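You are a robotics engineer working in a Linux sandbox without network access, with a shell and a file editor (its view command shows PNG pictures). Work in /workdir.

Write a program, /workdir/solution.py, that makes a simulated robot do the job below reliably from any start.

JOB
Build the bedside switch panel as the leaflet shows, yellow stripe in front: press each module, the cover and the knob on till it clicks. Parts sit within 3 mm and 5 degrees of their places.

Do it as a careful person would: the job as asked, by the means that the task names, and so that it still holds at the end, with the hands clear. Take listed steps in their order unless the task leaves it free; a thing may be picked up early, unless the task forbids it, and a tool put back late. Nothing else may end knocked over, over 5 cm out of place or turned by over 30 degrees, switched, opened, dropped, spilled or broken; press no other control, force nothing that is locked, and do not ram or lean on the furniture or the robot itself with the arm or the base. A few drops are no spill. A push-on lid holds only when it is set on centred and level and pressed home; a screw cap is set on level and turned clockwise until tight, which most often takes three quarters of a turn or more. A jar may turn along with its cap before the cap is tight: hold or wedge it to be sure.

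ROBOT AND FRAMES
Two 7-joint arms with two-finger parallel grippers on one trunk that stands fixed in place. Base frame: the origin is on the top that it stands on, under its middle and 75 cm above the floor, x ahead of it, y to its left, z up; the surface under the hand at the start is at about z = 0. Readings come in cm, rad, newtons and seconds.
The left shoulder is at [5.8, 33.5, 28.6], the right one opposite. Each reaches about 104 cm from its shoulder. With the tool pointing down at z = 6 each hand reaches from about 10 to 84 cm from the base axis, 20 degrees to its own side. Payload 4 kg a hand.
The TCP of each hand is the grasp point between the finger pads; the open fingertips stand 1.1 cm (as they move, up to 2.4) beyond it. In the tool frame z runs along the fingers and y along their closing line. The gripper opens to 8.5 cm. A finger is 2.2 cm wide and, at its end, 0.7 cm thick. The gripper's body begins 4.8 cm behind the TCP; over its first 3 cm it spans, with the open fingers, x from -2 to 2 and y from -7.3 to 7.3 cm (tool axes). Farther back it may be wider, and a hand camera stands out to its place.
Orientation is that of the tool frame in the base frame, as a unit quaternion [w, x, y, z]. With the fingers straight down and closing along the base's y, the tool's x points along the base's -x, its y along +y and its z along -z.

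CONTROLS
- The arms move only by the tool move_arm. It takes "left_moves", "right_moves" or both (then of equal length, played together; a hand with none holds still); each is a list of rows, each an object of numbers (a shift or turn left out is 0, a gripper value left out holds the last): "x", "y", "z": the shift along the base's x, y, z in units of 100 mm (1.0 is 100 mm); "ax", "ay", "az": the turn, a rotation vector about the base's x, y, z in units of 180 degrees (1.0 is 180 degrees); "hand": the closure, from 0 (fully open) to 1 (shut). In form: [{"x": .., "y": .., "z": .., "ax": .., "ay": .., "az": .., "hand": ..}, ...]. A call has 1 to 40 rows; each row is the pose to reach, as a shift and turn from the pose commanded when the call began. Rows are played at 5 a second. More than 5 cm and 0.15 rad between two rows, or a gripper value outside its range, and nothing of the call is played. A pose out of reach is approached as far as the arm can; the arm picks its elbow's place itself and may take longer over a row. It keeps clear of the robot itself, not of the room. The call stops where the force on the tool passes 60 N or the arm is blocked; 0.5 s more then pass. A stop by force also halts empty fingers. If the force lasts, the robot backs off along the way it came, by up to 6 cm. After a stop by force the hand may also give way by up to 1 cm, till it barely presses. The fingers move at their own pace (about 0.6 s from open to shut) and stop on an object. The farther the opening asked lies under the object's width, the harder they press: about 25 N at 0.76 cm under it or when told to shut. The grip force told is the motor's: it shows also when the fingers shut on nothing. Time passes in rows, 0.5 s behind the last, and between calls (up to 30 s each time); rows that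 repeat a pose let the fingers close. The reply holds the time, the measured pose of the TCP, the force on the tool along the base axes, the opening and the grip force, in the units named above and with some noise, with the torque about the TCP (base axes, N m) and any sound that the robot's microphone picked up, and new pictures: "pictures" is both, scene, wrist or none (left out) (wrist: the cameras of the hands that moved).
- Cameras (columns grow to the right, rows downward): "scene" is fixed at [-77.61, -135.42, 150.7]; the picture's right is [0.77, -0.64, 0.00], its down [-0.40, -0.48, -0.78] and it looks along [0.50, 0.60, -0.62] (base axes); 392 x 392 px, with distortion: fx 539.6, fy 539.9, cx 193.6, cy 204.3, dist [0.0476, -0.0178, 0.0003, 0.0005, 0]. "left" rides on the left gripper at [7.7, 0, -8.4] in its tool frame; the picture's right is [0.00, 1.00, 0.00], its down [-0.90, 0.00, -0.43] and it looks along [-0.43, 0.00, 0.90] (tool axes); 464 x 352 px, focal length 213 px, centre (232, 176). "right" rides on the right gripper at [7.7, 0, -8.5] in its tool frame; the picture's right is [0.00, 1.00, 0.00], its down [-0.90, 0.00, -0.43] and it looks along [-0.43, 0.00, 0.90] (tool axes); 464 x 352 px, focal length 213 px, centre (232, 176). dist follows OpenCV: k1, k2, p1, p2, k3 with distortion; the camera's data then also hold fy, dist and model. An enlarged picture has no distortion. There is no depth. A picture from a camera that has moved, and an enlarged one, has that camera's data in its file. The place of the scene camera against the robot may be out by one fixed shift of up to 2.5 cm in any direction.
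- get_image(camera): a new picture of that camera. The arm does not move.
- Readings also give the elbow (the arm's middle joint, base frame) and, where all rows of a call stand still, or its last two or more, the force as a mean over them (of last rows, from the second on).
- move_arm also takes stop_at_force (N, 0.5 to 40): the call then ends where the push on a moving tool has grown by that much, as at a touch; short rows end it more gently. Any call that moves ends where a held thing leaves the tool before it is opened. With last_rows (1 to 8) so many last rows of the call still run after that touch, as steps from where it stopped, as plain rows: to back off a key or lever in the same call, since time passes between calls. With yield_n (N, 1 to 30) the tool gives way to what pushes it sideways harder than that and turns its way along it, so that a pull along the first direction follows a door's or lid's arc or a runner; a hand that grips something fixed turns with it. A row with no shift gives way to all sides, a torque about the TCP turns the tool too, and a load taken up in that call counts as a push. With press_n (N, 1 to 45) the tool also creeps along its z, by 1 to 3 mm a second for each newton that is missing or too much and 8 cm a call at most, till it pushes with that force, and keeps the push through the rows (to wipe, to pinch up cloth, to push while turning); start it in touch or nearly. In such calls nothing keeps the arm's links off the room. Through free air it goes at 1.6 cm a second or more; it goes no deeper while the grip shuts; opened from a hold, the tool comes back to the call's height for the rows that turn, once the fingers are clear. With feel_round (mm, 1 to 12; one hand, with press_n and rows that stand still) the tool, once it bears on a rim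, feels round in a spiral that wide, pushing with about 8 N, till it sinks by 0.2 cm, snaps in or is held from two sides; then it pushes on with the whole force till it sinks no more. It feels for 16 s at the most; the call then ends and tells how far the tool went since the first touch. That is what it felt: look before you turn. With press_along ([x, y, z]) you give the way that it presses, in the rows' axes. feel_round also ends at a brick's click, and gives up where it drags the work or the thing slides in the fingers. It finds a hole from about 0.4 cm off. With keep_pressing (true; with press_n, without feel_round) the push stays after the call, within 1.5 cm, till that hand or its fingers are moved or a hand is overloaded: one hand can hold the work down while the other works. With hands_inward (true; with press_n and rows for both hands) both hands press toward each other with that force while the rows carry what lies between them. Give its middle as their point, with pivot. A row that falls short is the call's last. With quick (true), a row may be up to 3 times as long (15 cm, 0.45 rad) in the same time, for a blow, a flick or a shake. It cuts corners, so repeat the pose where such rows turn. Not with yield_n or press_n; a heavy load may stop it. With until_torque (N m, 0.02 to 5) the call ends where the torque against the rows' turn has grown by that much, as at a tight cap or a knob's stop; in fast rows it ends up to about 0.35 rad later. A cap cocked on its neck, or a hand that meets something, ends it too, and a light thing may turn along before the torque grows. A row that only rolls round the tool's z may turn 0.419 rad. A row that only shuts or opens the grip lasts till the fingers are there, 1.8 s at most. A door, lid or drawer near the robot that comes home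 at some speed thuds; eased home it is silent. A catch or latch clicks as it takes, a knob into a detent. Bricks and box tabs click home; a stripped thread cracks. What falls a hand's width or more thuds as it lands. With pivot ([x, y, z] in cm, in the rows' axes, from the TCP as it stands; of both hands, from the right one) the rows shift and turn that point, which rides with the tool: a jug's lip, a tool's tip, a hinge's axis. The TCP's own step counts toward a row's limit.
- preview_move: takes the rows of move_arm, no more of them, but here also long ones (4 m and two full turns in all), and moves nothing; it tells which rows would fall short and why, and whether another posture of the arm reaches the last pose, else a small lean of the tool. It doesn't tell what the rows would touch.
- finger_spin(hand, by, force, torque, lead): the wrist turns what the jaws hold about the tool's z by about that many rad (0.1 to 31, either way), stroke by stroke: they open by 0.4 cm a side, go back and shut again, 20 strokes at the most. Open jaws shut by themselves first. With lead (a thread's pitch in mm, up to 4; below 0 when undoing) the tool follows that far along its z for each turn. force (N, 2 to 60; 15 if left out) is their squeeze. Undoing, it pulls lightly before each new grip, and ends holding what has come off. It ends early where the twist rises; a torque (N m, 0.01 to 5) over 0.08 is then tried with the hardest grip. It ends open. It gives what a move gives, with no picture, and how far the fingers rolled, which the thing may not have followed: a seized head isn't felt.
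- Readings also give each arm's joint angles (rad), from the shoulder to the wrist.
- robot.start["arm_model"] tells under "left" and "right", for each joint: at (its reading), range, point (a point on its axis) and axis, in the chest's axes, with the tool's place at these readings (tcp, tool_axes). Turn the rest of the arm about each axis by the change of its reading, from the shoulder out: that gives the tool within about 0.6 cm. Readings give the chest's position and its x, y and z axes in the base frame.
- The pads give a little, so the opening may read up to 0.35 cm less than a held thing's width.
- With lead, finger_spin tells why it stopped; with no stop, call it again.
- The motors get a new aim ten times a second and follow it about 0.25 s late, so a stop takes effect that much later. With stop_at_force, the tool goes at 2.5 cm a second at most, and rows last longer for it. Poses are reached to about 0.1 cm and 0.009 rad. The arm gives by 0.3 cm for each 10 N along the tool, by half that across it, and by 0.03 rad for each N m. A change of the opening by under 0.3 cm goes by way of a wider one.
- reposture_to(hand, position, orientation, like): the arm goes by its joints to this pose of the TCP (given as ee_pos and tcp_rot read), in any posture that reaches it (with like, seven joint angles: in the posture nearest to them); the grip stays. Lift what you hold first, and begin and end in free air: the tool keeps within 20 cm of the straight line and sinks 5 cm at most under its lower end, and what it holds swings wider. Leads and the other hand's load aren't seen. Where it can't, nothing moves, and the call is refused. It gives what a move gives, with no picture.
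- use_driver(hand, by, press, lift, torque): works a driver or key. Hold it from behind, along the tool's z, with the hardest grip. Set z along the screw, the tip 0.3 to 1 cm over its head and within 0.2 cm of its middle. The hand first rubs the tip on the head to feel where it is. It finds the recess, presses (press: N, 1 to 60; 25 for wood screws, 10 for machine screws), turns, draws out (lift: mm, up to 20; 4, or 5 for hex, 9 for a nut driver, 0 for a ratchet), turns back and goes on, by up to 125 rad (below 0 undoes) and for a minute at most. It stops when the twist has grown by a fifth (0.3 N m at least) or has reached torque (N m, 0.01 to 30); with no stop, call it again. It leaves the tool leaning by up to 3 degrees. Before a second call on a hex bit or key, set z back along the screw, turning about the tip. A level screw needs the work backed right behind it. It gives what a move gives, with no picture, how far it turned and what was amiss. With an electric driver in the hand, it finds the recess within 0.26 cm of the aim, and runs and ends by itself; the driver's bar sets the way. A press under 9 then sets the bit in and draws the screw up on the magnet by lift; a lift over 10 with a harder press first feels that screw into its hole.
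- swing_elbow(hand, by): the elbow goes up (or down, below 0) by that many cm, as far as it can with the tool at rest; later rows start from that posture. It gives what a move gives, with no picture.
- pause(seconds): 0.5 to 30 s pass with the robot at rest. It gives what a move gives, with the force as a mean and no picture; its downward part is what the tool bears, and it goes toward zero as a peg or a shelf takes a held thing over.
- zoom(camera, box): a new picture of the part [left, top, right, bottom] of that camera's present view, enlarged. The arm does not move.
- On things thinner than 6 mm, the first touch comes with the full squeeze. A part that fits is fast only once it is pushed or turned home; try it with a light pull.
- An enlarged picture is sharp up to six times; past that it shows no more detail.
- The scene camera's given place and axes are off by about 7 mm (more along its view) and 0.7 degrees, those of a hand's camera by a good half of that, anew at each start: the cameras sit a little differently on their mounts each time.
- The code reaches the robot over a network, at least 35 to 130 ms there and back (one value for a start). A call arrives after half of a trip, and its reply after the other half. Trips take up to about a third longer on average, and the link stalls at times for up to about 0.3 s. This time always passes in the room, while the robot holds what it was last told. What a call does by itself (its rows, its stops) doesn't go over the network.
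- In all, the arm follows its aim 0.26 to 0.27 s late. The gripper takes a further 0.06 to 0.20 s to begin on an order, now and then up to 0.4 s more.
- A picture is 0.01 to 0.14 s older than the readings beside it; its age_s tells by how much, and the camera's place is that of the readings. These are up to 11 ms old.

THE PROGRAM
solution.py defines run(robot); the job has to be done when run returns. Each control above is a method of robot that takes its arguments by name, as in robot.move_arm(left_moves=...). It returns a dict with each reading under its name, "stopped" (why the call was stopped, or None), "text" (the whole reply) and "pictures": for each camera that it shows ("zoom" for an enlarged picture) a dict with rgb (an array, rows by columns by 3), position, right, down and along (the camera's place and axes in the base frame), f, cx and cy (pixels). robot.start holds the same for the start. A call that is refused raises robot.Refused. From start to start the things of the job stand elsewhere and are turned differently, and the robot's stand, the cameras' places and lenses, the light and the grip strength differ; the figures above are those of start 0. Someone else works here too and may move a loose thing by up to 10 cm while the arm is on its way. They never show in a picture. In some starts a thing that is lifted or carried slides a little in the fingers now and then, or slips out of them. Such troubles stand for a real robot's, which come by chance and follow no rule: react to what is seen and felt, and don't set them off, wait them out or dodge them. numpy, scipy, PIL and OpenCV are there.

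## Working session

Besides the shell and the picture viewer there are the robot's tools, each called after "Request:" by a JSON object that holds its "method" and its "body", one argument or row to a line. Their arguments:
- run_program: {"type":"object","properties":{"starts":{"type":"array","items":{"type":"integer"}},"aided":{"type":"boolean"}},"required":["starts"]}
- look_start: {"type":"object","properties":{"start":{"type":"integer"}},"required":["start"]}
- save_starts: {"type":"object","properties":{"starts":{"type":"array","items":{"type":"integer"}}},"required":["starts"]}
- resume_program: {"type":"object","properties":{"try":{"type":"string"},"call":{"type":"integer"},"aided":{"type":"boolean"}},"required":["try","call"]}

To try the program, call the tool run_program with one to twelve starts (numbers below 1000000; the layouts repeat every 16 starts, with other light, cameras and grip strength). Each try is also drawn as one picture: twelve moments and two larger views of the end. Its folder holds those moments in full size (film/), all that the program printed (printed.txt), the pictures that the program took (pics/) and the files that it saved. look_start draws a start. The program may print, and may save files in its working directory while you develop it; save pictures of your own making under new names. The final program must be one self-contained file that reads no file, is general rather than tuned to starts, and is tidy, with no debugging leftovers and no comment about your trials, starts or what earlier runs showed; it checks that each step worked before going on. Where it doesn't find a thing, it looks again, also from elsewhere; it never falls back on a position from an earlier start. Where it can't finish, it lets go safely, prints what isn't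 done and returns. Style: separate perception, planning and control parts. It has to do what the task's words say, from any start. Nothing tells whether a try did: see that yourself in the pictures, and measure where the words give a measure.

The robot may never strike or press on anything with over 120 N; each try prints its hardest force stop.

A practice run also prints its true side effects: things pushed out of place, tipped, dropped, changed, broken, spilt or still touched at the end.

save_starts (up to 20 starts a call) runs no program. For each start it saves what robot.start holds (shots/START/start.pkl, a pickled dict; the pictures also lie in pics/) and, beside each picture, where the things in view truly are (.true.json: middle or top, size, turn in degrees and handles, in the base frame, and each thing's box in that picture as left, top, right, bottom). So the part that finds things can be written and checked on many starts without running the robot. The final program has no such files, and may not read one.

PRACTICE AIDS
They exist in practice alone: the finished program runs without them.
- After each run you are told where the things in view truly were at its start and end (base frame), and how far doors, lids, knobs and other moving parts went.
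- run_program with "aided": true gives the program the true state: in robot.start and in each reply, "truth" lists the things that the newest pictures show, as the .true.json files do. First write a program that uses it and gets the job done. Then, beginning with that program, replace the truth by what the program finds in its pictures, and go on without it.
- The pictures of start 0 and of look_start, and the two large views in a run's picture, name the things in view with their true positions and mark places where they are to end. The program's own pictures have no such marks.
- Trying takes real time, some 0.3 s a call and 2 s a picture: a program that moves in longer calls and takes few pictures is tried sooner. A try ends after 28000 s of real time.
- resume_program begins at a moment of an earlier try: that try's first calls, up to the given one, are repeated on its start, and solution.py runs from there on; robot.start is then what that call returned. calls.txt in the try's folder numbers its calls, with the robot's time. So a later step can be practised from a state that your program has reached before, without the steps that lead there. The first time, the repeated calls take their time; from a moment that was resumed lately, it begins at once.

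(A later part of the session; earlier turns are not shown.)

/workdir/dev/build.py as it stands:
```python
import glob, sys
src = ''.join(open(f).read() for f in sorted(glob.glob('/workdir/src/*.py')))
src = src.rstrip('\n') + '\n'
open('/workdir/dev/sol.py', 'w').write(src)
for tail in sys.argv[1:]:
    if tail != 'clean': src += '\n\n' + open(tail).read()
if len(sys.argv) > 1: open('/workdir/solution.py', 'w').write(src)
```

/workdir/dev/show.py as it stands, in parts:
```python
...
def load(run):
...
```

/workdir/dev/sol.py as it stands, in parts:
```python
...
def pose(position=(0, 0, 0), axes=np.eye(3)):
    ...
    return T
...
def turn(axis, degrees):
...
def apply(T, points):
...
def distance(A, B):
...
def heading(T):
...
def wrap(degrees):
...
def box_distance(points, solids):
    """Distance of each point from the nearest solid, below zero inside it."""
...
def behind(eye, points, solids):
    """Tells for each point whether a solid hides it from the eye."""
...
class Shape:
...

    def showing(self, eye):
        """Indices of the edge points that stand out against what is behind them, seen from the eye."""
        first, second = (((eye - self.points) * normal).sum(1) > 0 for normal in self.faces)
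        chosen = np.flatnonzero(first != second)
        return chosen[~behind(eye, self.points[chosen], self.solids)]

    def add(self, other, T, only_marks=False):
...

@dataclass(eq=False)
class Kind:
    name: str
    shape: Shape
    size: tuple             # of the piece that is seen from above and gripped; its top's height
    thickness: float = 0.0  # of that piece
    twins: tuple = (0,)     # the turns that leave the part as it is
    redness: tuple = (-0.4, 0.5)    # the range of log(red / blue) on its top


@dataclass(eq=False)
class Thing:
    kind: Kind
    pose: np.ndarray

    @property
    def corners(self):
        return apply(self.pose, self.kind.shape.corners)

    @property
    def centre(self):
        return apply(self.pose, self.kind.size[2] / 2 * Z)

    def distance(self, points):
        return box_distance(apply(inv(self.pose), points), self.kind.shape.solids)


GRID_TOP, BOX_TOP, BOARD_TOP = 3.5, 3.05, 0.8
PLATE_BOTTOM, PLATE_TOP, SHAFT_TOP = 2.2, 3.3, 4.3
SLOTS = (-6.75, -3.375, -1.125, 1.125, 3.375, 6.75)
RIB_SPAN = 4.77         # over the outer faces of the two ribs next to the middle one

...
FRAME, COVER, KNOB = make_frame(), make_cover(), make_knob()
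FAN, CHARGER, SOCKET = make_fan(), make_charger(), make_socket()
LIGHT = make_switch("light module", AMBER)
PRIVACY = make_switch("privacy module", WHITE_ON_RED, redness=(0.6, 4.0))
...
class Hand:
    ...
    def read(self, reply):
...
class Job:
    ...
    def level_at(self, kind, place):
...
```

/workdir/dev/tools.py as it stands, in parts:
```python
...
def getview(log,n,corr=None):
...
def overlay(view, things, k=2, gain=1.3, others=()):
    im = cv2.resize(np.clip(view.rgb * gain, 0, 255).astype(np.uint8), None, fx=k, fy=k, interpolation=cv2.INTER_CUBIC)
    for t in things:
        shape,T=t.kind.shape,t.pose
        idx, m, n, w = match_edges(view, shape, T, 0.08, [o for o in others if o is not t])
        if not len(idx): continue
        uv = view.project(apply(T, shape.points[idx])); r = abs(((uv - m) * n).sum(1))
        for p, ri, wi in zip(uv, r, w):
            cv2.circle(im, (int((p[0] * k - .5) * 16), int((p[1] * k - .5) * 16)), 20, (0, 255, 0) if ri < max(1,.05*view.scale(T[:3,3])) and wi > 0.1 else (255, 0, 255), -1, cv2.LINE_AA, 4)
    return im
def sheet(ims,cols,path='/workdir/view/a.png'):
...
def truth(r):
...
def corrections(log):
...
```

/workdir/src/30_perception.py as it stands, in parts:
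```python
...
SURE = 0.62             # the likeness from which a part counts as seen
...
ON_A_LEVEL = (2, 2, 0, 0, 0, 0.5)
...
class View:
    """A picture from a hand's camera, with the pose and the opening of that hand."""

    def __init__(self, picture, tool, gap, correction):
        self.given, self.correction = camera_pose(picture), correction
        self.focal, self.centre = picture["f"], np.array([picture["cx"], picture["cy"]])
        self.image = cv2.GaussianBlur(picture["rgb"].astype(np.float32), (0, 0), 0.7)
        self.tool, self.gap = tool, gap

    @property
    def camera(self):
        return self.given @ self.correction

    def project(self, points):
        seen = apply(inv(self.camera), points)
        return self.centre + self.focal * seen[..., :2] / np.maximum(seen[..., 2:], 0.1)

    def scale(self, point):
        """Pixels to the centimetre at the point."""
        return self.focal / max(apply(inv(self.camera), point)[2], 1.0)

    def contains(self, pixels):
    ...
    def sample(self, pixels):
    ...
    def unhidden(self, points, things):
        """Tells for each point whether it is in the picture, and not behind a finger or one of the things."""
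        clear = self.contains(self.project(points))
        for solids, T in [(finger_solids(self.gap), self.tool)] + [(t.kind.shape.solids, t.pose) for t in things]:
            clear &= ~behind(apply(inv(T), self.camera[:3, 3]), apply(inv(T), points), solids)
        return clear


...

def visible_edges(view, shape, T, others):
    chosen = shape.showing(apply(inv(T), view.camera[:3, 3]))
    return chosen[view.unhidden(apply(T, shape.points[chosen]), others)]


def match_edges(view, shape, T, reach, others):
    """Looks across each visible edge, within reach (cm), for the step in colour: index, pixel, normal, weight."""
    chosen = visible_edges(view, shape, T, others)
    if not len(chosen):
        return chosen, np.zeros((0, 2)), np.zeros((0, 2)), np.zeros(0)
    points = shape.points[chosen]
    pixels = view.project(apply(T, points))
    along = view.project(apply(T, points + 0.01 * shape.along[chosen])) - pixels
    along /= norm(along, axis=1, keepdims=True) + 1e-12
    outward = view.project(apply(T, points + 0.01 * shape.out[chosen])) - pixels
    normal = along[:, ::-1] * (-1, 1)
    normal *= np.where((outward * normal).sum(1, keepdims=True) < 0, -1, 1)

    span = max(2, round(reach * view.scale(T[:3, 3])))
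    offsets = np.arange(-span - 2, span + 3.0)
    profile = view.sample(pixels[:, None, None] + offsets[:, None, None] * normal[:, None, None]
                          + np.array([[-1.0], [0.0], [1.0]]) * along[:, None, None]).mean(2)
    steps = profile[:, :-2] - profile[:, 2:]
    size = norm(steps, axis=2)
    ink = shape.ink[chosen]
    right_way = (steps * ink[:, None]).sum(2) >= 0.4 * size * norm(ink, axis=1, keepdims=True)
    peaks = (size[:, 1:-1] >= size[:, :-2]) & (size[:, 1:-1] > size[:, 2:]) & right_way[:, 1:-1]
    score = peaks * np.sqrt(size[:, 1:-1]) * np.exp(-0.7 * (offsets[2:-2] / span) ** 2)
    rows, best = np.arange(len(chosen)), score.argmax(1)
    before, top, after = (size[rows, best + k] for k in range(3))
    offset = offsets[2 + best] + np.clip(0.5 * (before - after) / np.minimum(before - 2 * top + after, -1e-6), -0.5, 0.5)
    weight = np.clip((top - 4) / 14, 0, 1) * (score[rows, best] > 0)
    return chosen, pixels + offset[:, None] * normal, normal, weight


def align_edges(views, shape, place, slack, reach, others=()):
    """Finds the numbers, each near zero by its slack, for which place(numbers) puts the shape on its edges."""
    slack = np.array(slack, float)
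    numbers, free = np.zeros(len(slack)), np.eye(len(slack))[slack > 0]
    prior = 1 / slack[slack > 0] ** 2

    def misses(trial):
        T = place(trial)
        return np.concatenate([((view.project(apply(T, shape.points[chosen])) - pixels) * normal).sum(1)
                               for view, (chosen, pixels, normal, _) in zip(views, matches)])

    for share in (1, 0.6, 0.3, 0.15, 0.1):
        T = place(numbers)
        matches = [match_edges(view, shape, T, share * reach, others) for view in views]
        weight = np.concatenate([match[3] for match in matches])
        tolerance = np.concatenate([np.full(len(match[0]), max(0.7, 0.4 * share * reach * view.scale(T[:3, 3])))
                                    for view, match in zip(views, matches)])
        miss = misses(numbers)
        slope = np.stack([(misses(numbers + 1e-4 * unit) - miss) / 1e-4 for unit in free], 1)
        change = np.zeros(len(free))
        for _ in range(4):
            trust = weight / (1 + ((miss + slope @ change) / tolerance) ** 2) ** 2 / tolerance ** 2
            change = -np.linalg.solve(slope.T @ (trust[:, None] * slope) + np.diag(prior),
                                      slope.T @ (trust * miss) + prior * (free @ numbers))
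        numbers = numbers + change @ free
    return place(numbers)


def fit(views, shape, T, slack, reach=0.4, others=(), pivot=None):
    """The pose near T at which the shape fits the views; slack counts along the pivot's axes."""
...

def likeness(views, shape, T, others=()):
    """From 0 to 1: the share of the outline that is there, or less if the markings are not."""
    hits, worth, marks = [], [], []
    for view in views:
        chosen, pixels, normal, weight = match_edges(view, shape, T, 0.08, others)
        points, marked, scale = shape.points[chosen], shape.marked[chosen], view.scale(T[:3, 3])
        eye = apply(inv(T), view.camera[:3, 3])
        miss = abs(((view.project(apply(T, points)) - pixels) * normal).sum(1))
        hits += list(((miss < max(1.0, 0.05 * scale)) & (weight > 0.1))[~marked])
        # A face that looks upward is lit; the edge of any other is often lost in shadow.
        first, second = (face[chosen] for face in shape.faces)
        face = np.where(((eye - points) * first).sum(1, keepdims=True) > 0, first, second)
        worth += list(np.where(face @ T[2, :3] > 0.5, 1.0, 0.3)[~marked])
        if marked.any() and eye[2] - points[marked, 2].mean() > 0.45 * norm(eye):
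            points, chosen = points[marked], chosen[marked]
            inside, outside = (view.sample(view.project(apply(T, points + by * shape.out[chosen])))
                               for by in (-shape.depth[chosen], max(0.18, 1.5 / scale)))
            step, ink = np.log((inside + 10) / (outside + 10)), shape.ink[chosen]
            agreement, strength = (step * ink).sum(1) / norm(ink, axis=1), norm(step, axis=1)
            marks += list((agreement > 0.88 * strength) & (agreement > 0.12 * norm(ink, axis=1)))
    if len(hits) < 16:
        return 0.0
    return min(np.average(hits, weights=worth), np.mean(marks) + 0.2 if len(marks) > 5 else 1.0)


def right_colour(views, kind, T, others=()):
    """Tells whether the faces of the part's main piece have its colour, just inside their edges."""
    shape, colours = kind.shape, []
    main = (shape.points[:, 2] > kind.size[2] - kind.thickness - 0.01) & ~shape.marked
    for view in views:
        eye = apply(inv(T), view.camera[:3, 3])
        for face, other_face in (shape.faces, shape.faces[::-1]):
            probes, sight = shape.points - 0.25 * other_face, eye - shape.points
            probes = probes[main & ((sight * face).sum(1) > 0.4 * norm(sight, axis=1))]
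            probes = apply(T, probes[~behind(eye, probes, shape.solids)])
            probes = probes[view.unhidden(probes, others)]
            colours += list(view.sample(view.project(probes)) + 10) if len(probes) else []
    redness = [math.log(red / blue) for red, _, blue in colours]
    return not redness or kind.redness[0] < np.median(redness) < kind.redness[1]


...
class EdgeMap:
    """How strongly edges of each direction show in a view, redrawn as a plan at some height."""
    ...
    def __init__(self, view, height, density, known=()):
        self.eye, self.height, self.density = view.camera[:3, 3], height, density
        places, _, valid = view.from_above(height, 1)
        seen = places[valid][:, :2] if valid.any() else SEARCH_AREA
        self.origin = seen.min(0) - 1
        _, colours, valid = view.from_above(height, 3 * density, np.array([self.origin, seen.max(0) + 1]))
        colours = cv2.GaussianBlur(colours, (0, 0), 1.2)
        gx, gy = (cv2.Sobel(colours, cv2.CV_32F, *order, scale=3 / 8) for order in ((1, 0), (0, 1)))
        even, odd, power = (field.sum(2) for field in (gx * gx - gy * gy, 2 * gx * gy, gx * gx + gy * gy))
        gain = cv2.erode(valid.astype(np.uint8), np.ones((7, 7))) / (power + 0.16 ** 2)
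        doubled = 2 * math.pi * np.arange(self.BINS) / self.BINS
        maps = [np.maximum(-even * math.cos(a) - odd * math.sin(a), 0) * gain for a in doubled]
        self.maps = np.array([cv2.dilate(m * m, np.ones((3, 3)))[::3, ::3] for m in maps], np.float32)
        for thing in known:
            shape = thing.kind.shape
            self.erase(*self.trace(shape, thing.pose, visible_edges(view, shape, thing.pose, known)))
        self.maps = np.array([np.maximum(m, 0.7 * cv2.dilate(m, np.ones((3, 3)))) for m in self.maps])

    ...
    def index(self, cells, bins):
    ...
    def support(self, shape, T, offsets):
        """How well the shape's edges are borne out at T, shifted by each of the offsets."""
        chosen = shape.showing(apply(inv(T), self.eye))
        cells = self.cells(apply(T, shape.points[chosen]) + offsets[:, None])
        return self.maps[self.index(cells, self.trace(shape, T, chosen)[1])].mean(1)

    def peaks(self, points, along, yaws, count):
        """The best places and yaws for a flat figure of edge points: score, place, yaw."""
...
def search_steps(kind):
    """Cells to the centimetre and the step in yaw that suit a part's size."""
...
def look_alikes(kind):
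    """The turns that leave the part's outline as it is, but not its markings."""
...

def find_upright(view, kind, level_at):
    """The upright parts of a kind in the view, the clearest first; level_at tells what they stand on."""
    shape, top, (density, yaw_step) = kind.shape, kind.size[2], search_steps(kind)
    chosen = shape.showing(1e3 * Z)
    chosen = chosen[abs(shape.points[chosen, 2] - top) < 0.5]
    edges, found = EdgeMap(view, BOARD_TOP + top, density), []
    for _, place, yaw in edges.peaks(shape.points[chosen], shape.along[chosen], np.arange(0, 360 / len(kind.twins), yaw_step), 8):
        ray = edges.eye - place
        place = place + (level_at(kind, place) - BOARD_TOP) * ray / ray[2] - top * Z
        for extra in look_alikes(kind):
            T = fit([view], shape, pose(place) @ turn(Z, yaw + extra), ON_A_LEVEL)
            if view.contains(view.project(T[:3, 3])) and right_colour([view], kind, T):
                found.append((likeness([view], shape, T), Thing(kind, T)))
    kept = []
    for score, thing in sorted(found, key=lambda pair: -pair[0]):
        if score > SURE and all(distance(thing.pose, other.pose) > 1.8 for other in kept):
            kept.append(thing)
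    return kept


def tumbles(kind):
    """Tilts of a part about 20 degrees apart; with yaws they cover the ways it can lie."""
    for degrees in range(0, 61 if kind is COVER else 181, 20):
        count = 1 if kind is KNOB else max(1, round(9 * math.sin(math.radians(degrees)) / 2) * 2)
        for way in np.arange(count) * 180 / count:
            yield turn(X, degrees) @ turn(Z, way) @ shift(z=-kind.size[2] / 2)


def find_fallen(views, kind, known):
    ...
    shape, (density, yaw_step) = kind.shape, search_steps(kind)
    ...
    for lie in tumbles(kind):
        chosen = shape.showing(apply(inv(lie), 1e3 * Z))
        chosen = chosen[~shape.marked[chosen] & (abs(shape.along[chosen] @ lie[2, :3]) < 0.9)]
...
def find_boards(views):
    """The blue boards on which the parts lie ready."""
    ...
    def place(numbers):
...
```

```bash
cd /workdir; export OMP_NUM_THREADS=1; cat > dev/t3.py <<'E'
from tools import *
ims=[]
for run,n in (('10:6',30),('10:0',None),('10:12',30),('10:10',31)):
    log=show.load(run); corr,F=corrections(log)
    zs=[k for k,(name,kw,r) in enumerate(log) if name=='zoom']
    v=getview(log,zs[9],corr)
    T=[t for t in truth(v.truth) if t.kind is not FRAME and v.contains(v.project(t.pose[:3,3]))]
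    for t in T:
        t.pose=fit([v],t.kind.shape,t.pose,ON_A_LEVEL)
        print(run,t.kind.name,t.pose[:3,3],round(likeness([v],t.kind.shape,t.pose),2),right_colour([v],t.kind,t.pose))
    ims.append(cv2.resize(v.rgb,None,fx=1.5,fy=1.5))
sheet(ims,2)
E
cd dev; python3 t3.py
```

```text
10:6 fan module [17.19 21.98  0.8 ] 0.92 True
10:6 light module [26.2  18.92  0.8 ] 0.6 True
10:6 light module [16.91 32.07  0.8 ] 0.37 True
10:6 privacy module [26.18 32.01  0.8 ] 0.86 True
10:6 charger module [26.19 25.5   0.8 ] 0.94 True
10:0 fan module [22.08 22.05  0.8 ] 0.92 True
10:0 light module [31.06 18.94  0.8 ] 0.62 True
10:0 light module [22.15 32.07  0.8 ] 0.81 True
10:0 privacy module [29.44 31.03  0.8 ] 0.89 True
10:0 charger module [29.61 24.62  0.8 ] 0.89 True
10:12 fan module [21.68 20.1   0.8 ] 0.96 True
10:12 light module [29.59 20.5   0.8 ] 0.85 True
10:12 light module [22.12 32.    0.8 ] 0.8 True
10:12 privacy module [31.14 31.9   0.8 ] 0.89 True
10:12 charger module [31.04 25.39  0.8 ] 0.89 True
10:10 fan module [22.04 21.96  0.8 ] 0.92 True
10:10 light module [30.99 18.86  0.8 ] 0.88 True
10:10 light module [20.94 30.39  0.8 ] 0.99 True
10:10 privacy module [31.18 31.92  0.8 ] 0.68 True
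10:10 charger module [30.42 26.75  0.8 ] 0.85 True
```

View /workdir/view/a.png

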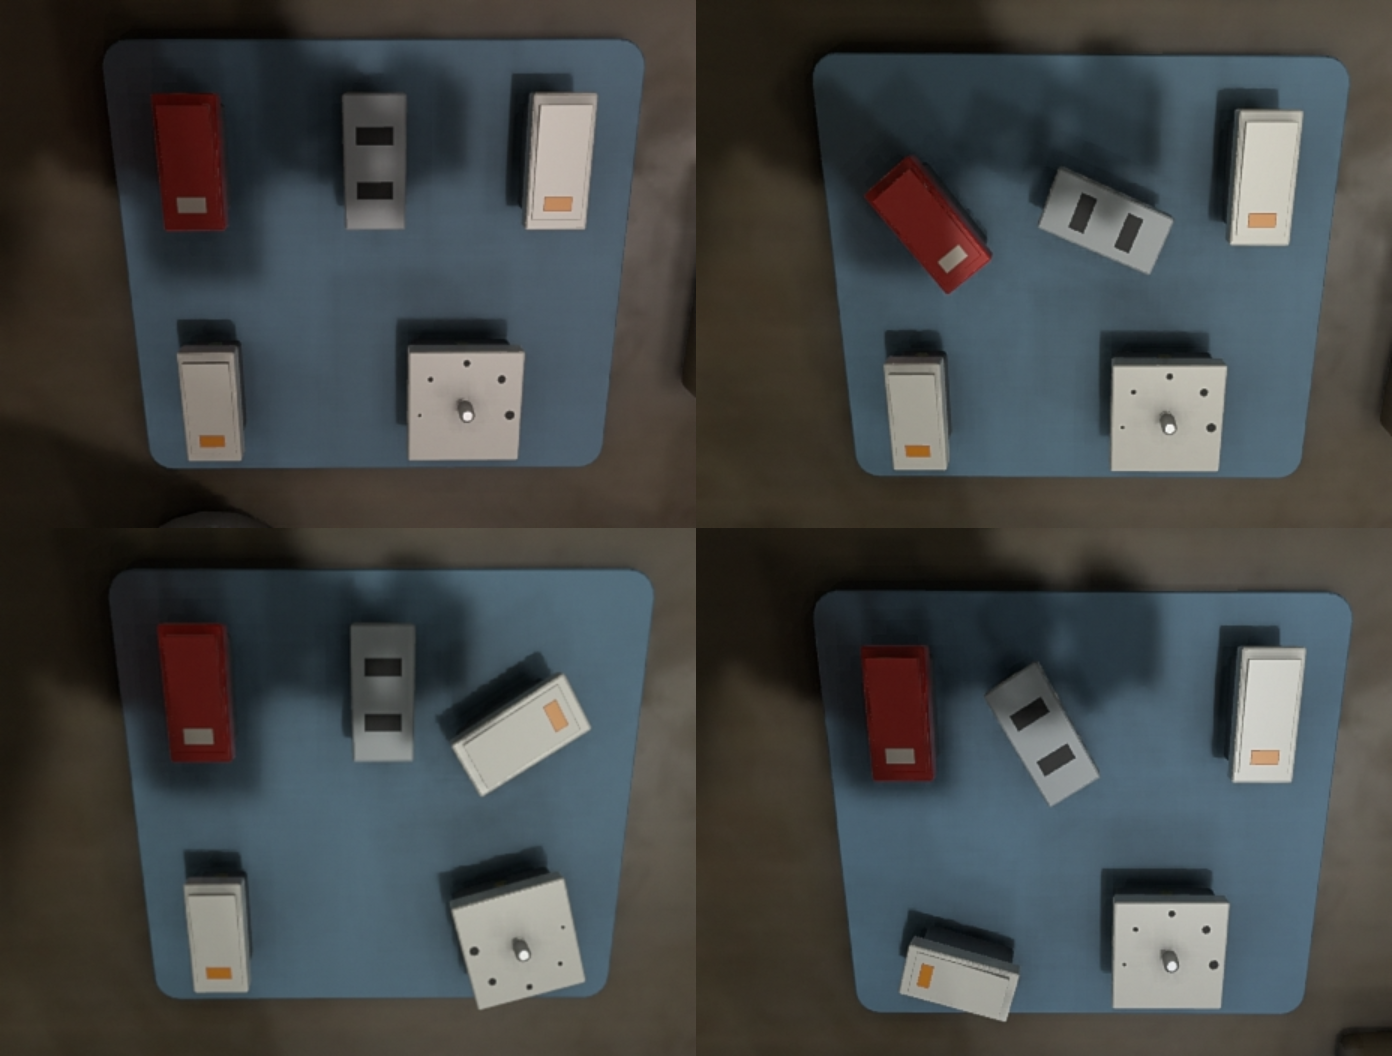

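```bash
cd /workdir; export OMP_NUM_THREADS=1; cat > dev/t3.py <<'E'
from tools import *
ims=[]
for run in ('10:6','10:0','10:10'):
    log=show.load(run); corr,F=corrections(log)
    zs=[k for k,(name,kw,r) in enumerate(log) if name=='zoom']
    v=getview(log,zs[9],corr)
    T=[t for t in truth(v.truth) if t.kind in (LIGHT,PRIVACY)]
    for t in T:
        p0=t.pose[:3,3].copy()
        t.pose=fit([v],t.kind.shape,t.pose,ON_A_LEVEL)
        print(run,t.kind.name,p0,t.pose[:3,3],round(heading(t.pose)),round(likeness([v],t.kind.shape,t.pose),2))
        im=overlay(v,[t],4,1.0); c=(v.project(t.centre)*4).astype(int)
        im=np.pad(im,((220,220),(220,220),(0,0)))
        ims.append(im[c[1]:c[1]+440,c[0]:c[0]+440])
sheet(ims,3)
E
cd dev; python3 t3.py
```

```text
10:6 light module [26.  19.   0.8] [26.2  18.92  0.8 ] -93 0.6
10:6 light module [17.  32.   0.8] [16.91 32.07  0.8 ] -93 0.37
10:6 privacy module [26.  32.   0.8] [26.18 32.01  0.8 ] -90 0.86
10:0 light module [31.  19.   0.8] [31.06 18.94  0.8 ] -93 0.62
10:0 light module [22.  32.   0.8] [22.15 32.07  0.8 ] -90 0.81
10:0 privacy module [29.3 31.   0.8] [29.44 31.03  0.8 ] -52 0.89
10:10 light module [31.  19.   0.8] [30.99 18.86  0.8 ] -91 0.88
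10:10 light module [20.8 30.4  0.8] [20.94 30.39  0.8 ] 163 0.99
10:10 privacy module [31.  32.   0.8] [31.18 31.92  0.8 ] -89 0.68
```

View /workdir/view/a.png

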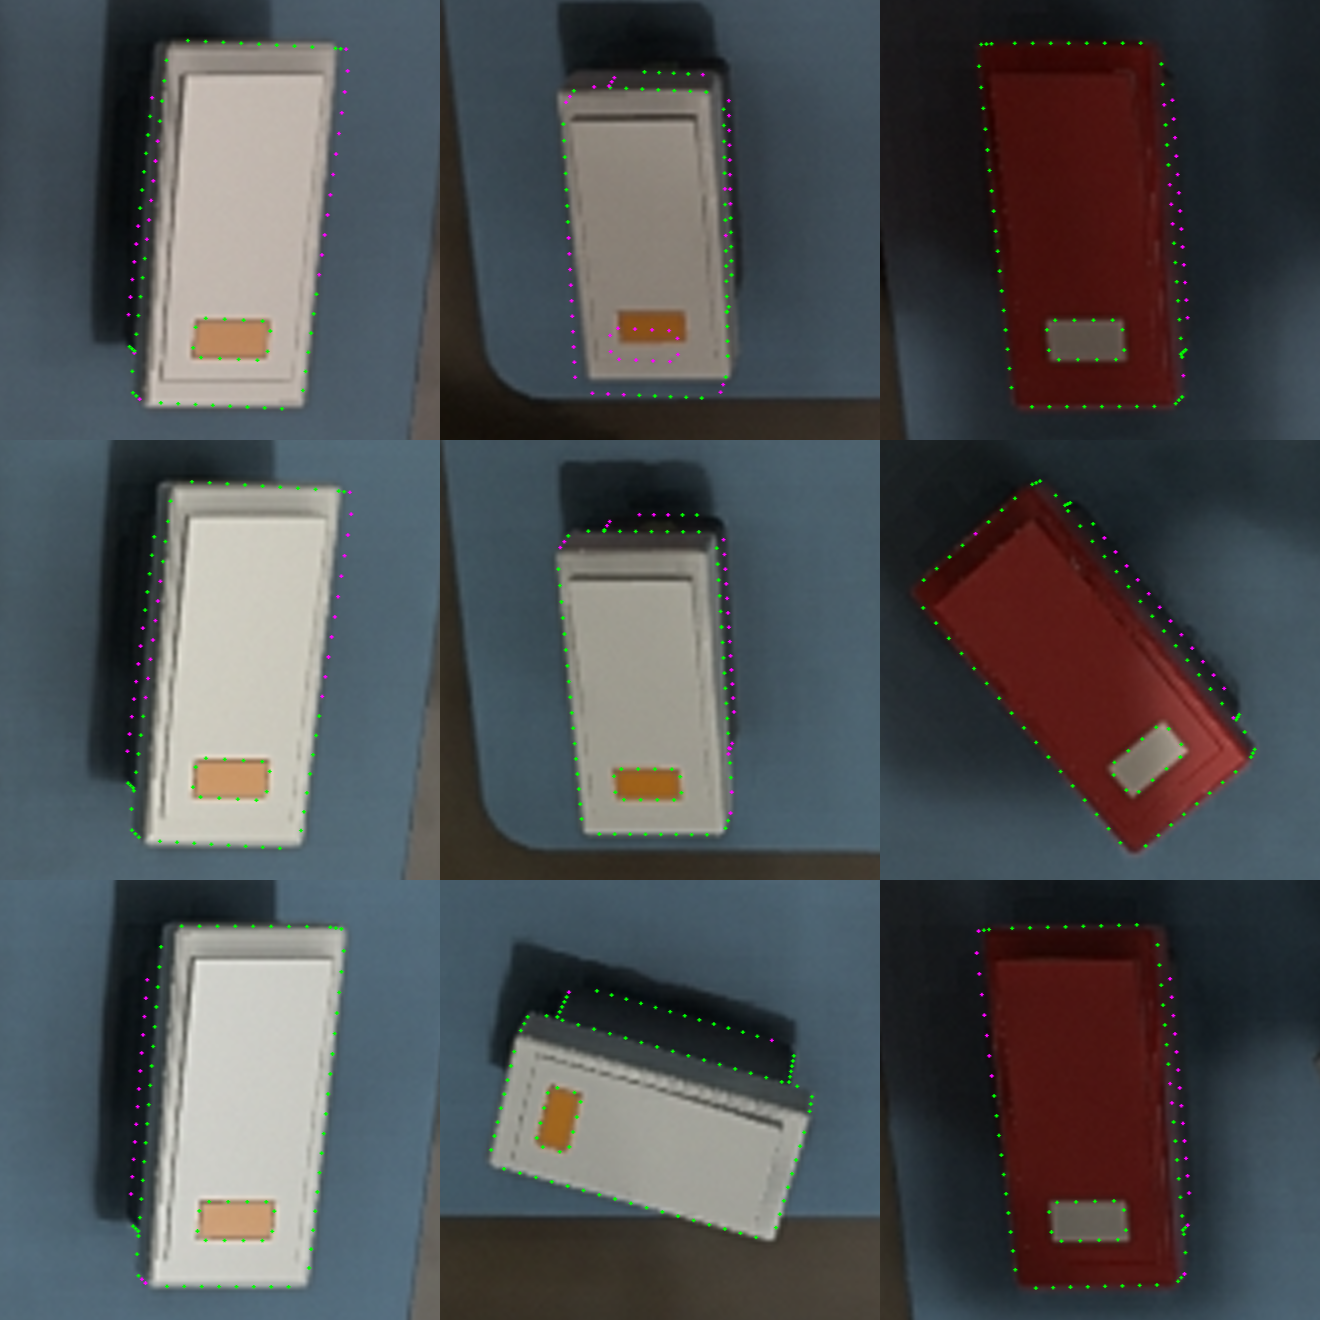

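```bash
cd /workdir; export OMP_NUM_THREADS=1; cp dev/sol.py dev/sol_old.py
python3 - <<'E'
import re
def sub(f,a,b):
    s=open(f).read(); assert s.count(a)==1,(f,a,s.count(a)); open(f,'w').write(s.replace(a,b))
K='src/20_kit.py'; P='src/30_perception.py'
sub(K,'''    def showing(self, eye):
        """Indices of the edge points that stand out against what is behind them, seen from the eye."""
        first, second = (((eye - self.points) * normal).sum(1) > 0 for normal in self.faces)
        chosen = np.flatnonzero(first != second)
        return chosen[~behind(eye, self.points[chosen], self.solids)]
''','''    def showing(self, T, eye):
        """Indices of the edge points that the eye sees of the shape at T, and how clear each should be.

        The light comes from above. So the outline of a face that looks upward is clear, and so is
        its crease with a side, unless both are dark; any other outline is often lost in shadow.
        """
        eye = apply(inv(T), eye)
        first, second = (((eye - self.points) * normal).sum(1) > 0 for normal in self.faces)
        first_lit, second_lit = (np.maximum(normal @ T[2, :3], 0) for normal in self.faces)
        crease = first & second & (abs(first_lit - second_lit) > 0.5) & (self.ink[:, 0] >= 0)
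        chosen = np.flatnonzero((first != second) | crease)
        chosen = chosen[~behind(eye, self.points[chosen], self.solids)]
        return chosen, np.where(np.maximum(first * first_lit, second * second_lit) > 0.5, 1.0, 0.3)[chosen]
''')
sub(P,'''    chosen = shape.showing(apply(inv(T), view.camera[:3, 3]))
    return chosen[view.unhidden(apply(T, shape.points[chosen]), others)]
''','''    chosen, worth = shape.showing(T, view.eye)
    clear = view.unhidden(apply(T, shape.points[chosen]), others)
    return chosen[clear], worth[clear]
''')
sub(P,'''    def project(self, points):''','''    @property
    def eye(self):
        return self.camera[:3, 3]

    def project(self, points):''')
s=open(P).read()
s=s.replace("apply(inv(T), self.camera[:3, 3])","apply(inv(T), self.eye)").replace("view.camera[:3, 3]","view.eye")
open(P,'w').write(s)
sub(P,'''    """Looks across each visible edge, within reach (cm), for the step in colour: index, pixel, normal, weight."""
    chosen = visible_edges(view, shape, T, others)
    if not len(chosen):
        return chosen, np.zeros((0, 2)), np.zeros((0, 2)), np.zeros(0)
''','''    """Looks across each visible edge, within reach (cm), for the step in colour."""
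    chosen, worth = visible_edges(view, shape, T, others)
    if not len(chosen):
        return Match(view, chosen, worth, np.zeros((0, 2)), np.zeros((0, 2)), worth)
''')
sub(P,'''    weight = np.clip((top - 4) / 14, 0, 1) * (score[rows, best] > 0)
    return chosen, pixels + offset[:, None] * normal, normal, weight
''','''    strength = np.clip((top - 4) / 14, 0, 1) * (score[rows, best] > 0)
    return Match(view, chosen, worth, pixels + offset[:, None] * normal, normal, strength)
''')
sub(P,'''def visible_edges(view''','''@dataclass(eq=False)
class Match:
    """Where a view shows the chosen edge points of a shape."""
    view: View
    chosen: np.ndarray
    worth: np.ndarray
    pixels: np.ndarray
    normal: np.ndarray
    strength: np.ndarray

    def misses(self, shape, T):
        return ((self.view.project(apply(T, shape.points[self.chosen])) - self.pixels) * self.normal).sum(1)


def visible_edges(view''')
sub(P,'''        T = place(trial)
        return np.concatenate([((view.project(apply(T, shape.points[chosen])) - pixels) * normal).sum(1)
                               for view, (chosen, pixels, normal, _) in zip(views, matches)])
''','''        T = place(trial)
        return np.concatenate([match.misses(shape, T) for match in matches])
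''')
sub(P,'''        weight = np.concatenate([match[3] for match in matches])
        tolerance = np.concatenate([np.full(len(match[0]), max(0.7, 0.4 * share * reach * view.scale(T[:3, 3])))
                                    for view, match in zip(views, matches)])
''','''        weight = np.concatenate([match.worth * match.strength for match in matches])
        tolerance = np.concatenate([np.full(len(match.chosen), max(0.7, 0.4 * share * reach * match.view.scale(T[:3, 3])))
                                    for match in matches])
''')
s=open(P).read()
a=s.index('def likeness('); b=s.index('def right_colour(')
s=s[:a]+'''def markings_seen(view, shape, T, chosen):
    """Tells for each of the chosen points of markings whether the view shows its step in colour."""
    points, margin = shape.points[chosen], max(0.18, 1.5 / view.scale(T[:3, 3]))
    inside, outside = (view.sample(view.project(apply(T, points + by * shape.out[chosen])))
                       for by in (-shape.depth[chosen], margin))
    step, ink = np.log((inside + 10) / (outside + 10)), shape.ink[chosen]
    agreement = (step * ink).sum(1) / norm(ink, axis=1)
    return (agreement > 0.88 * norm(step, axis=1)) & (agreement > 0.12 * norm(ink, axis=1))


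def likeness(views, shape, T, others=()):
    """From 0 to 1: the share of the edges that is there; less if one direction or the markings lack."""
    edges, marks = [], []
    for view in views:
        match = match_edges(view, shape, T, 0.08, others)
        hit = (abs(match.misses(shape, T)) < max(1.0, 0.05 * view.scale(T[:3, 3]))) & (match.strength > 0.1)
        marked = shape.marked[match.chosen]
        edges.append(np.c_[hit, match.worth, abs(shape.along[match.chosen, :2]) > 0.7][~marked])
        sight = apply(inv(T), view.eye) - shape.points[match.chosen]
        marked &= sight[:, 2] > 0.45 * norm(sight, axis=1)
        marks += list(markings_seen(view, shape, T, match.chosen[marked])) if marked.any() else []
    hit, worth, *directions = np.vstack(edges).T
    if len(hit) < 16:
        return 0.0
    shares = [np.average(hit, weights=worth * group) + 0.2 for group in directions if worth @ group > 6]
    shares += [np.mean(marks) + 0.2] if len(marks) > 5 else []
    return min([np.average(hit, weights=worth)] + shares)


'''+s[b:]
s=s.replace("visible_edges(view, shape, thing.pose, known)))","visible_edges(view, shape, thing.pose, known)[0]))")
s=s.replace("chosen = shape.showing(apply(inv(T), self.eye))","chosen, _ = shape.showing(T, self.eye)")
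s=s.replace("chosen = shape.showing(1e3 * Z)","chosen, _ = shape.showing(np.eye(4), 1e3 * Z)")
s=s.replace("chosen = shape.showing(apply(inv(lie), 1e3 * Z))","chosen, _ = shape.showing(lie, 1e3 * Z)")
open(P,'w').write(s)
sub('dev/tools.py','''idx, m, n, w = match_edges(view, shape, T, 0.08, [o for o in others if o is not t])''','''M = match_edges(view, shape, T, 0.08, [o for o in others if o is not t]); idx, m, n, w = M.chosen, M.pixels, M.normal, M.strength''')
E
python3 dev/build.py; cd dev; python3 t3.py
```

```text
10:6 light module [26.  19.   0.8] [26.21 19.    0.8 ] -90 0.93
10:6 light module [17.  32.   0.8] [17.19 31.96  0.8 ] -90 0.9
10:6 privacy module [26.  32.   0.8] [26.17 32.01  0.8 ] -90 0.69
10:0 light module [31.  19.   0.8] [31.06 19.01  0.8 ] -90 0.93
10:0 light module [22.  32.   0.8] [22.16 32.06  0.8 ] -90 0.91
10:0 privacy module [29.3 31.   0.8] [29.45 31.03  0.8 ] -52 0.78
10:10 light module [31.  19.   0.8] [31.01 18.86  0.8 ] -91 0.93
10:10 light module [20.8 30.4  0.8] [20.95 30.37  0.8 ] 163 0.99
10:10 privacy module [31.  32.   0.8] [31.17 31.86  0.8 ] -91 0.8
```

View /workdir/view/a.png

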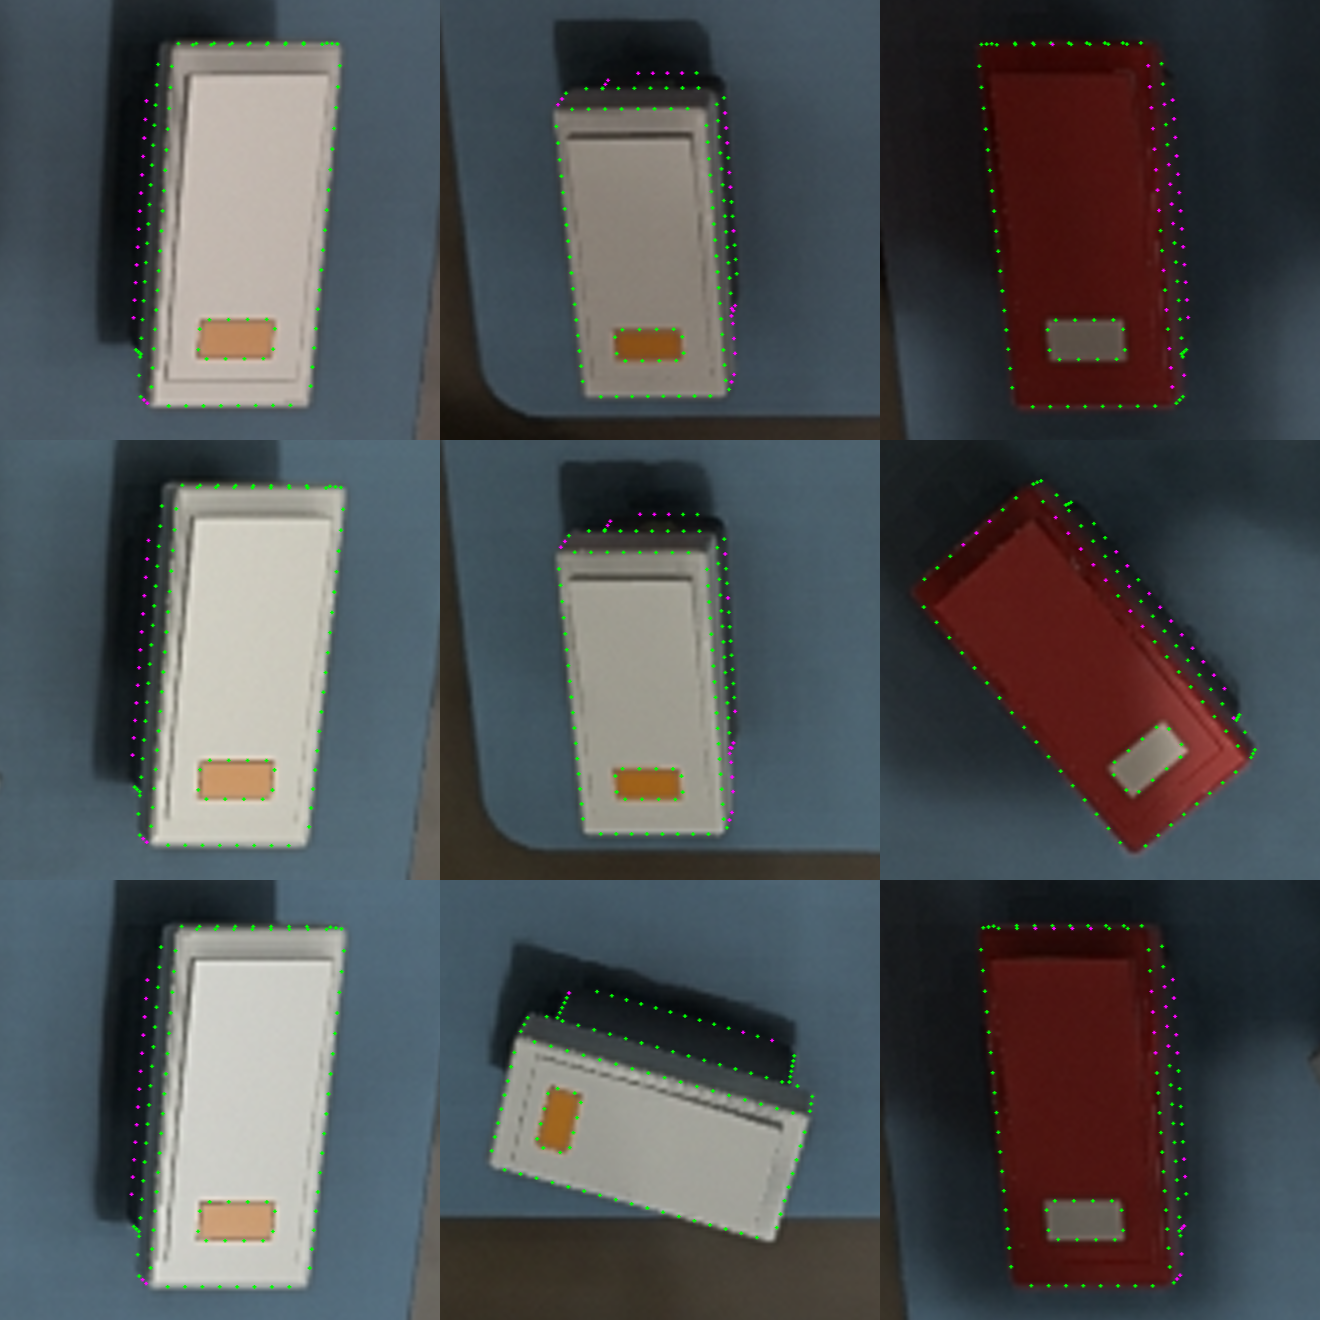

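```bash
cd /workdir; export OMP_NUM_THREADS=1
cat > dev/ed.py <<'E'
def sub(f,a,b):
    s=open(f).read(); assert s.count(a)==1,(f,a,s.count(a)); open(f,'w').write(s.replace(a,b))
def between(f,a,b,new):
    s=open(f).read(); i=s.index(a); j=s.index(b,i+1) if b else len(s); open(f,'w').write(s[:i]+new+s[j:])
G,K,P,L,C,J=['/workdir/src/'+n for n in ('10_geometry.py','20_kit.py','30_perception.py','40_planning.py','50_control.py','60_job.py')]
E
cd dev; python3 - <<'E'
from ed import *
sub(K,'''        return chosen, np.where(np.maximum(first * first_lit, second * second_lit) > 0.5, 1.0, 0.3)[chosen]
''','''        lit = np.maximum(first * first_lit, second * second_lit) > 0.5
        return chosen, np.select([crease, lit], [0.6, 1.0], 0.3)[chosen]
''')
sub(K,'''    kind: Kind
    pose: np.ndarray

''','''    kind: Kind
    pose: np.ndarray
    score: float = 1.0      # how clearly it was seen

''')
sub(K,'''    def distance(self, points):
        return box_distance(apply(inv(self.pose), points), self.kind.shape.solids)
''','''    def distance(self, points):
        return box_distance(apply(inv(self.pose), points), self.kind.shape.solids)

    def overlaps(self, other):
        """Tells whether the two cover each other, seen from above."""
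        outlines = [cv2.convexHull(thing.corners[:, :2].astype(np.float32)) for thing in (self, other)]
        return cv2.intersectConvexConvex(*outlines)[0] > 0.3 * min(cv2.contourArea(outline) for outline in outlines)
''')
between(P,'def find_upright(','def tumbles(','''def clearest(things):
    """The things that overlap no clearer one, the clearest first."""
    kept = []
    for thing in sorted(things, key=lambda thing: -thing.score):
        if not any(thing.overlaps(other) for other in kept):
            kept.append(thing)
    return kept


def find_upright(view, kind, level_at, others=()):
    """The upright parts of a kind in the view, the clearest first; level_at tells what they stand on."""
    shape, top, (density, yaw_step) = kind.shape, kind.size[2], search_steps(kind)
    chosen, _ = shape.showing(np.eye(4), 1e3 * Z)
    chosen = chosen[abs(shape.points[chosen, 2] - top) < 0.5]
    edges, found = EdgeMap(view, BOARD_TOP + top, density), []
    yaws = np.arange(0, 360 / len(kind.twins), yaw_step)
    for _, place, yaw in edges.peaks(shape.points[chosen], shape.along[chosen], yaws, 8):
        ray = view.eye - place
        place = place + (level_at(kind, place) - BOARD_TOP) * ray / ray[2] - top * Z
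        for extra, reach in itertools.product(look_alikes(kind), (0.45, 0.25)):
            T = fit([view], shape, pose(place) @ turn(Z, yaw + extra), ON_A_LEVEL, reach, others)
            if view.contains(view.project(T[:3, 3])) and right_colour([view], kind, T, others):
                found.append(Thing(kind, T, likeness([view], shape, T, others)))
    return clearest([thing for thing in found if thing.score > SURE])


''')
E
python3 build.py; cat > t_reg.py <<'E'
from tools import *
import sol, sys
sol.SURE=0.4
for run in sys.argv[1:]:
    log=show.load(run); corr,F=corrections(log)
    zs=[k for k,(name,kw,r) in enumerate(log) if name=='zoom']
    B=find_boards([getview(log,zs[0]),getview(log,zs[1])])
    lv=lambda kind,p: (1.6 if kind is COVER else .8) if any(b.distance([np.r_[p[:2],.4]])[0]<0 for b in B) else 0
    out=[]; t0=time.time()
    for n in zs[:2]:
        out+=['F%.2f'%f.score for f in find_upright(getview(log,n),FRAME,lv)]
    for n in zs[8:10]:
        v=getview(log,n,corr); T=truth(v.truth)
        al=[t for k in (FAN,LIGHT,PRIVACY,CHARGER,SOCKET,COVER,KNOB) for t in find_upright(v,k,lv)]
        kept=clearest(al)
        for t in al:
            ok=[x for x in T if x.kind is t.kind and distance(x.pose,t.pose)<.6 and min(abs(wrap(heading(x.pose)+w-heading(t.pose))) for w in t.kind.twins)<(16 if t.kind is KNOB else 5)]
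            if ok or t in kept or t.score>.55: out.append(('' if ok else 'FALSE-' if t in kept else 'x-')+t.kind.name[:3]+'%.2f'%t.score)
    print(run,*out,'%.0fs'%(time.time()-t0))
E
python3 t_reg.py 10:0 10:6 & python3 t_reg.py 10:12 10:10; wait
```

```text
10:12 F0.69 F0.73 FALSE-fan0.48 x-cha0.56 thr0.91 FALSE-thr0.53 FALSE-thr0.41 kno0.89 fan0.97 lig0.86 lig0.84 pri0.77 cha0.90 x-thr0.60 16s
10:10 F0.50 F0.67 FALSE-fan0.57 x-cha0.56 thr0.89 FALSE-thr0.66 FALSE-thr0.45 kno0.90 fan0.95 FALSE-fan0.45 lig0.98 lig0.92 pri0.79 cha0.87 x-kno0.56 16s
10:0 F0.86 F0.77 x-cha0.56 thr0.94 x-thr0.66 cov0.87 kno0.93 fan0.94 lig0.92 lig0.89 pri0.83 cha0.90 17s
10:6 F0.83 F0.59 x-cha0.56 thr0.93 x-thr0.57 cov0.77 kno0.96 fan0.95 lig0.92 lig0.87 pri0.72 cha0.94 16s
```

```bash
cd /workdir/dev; export OMP_NUM_THREADS=1; cat > t3.py <<'E'
from tools import *
import sol; sol.SURE=.5
ims=[]
for run in ('10:12','10:10','10:0','10:6'):
    log=show.load(run); corr,F=corrections(log)
    zs=[k for k,(name,kw,r) in enumerate(log) if name=='zoom']
    v=getview(log,zs[8],corr)
    T=[t for t in truth(v.truth) if t.kind in (COVER,)]
    for t in T:
        p0=t.pose[:3,3].copy()
        t.pose=fit([v],t.kind.shape,t.pose,ON_A_LEVEL)
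        print(run,t.kind.name,p0,t.pose[:3,3],round(heading(t.pose)),round(likeness([v],t.kind.shape,t.pose),2),right_colour([v],COVER,t.pose))
    ims.append(overlay(v,T+find_upright(v,SOCKET,lambda k,p:.8),1.5,1.0))
sheet(ims,2)
E
python3 t3.py
```

```text
10:12 cover [ 31.7 -25.6   1.6] [ 31.71 -25.65   1.6 ] -89 0.84 False
10:10 cover [ 31.  -27.    1.6] [ 31.09 -27.1    1.6 ] -90 0.8 False
10:0 cover [ 31.  -27.    1.6] [ 31.08 -26.97   1.6 ] -90 0.87 True
10:6 cover [ 26.  -27.    1.6] [ 26.09 -27.04   1.6 ] -90 0.77 True
```

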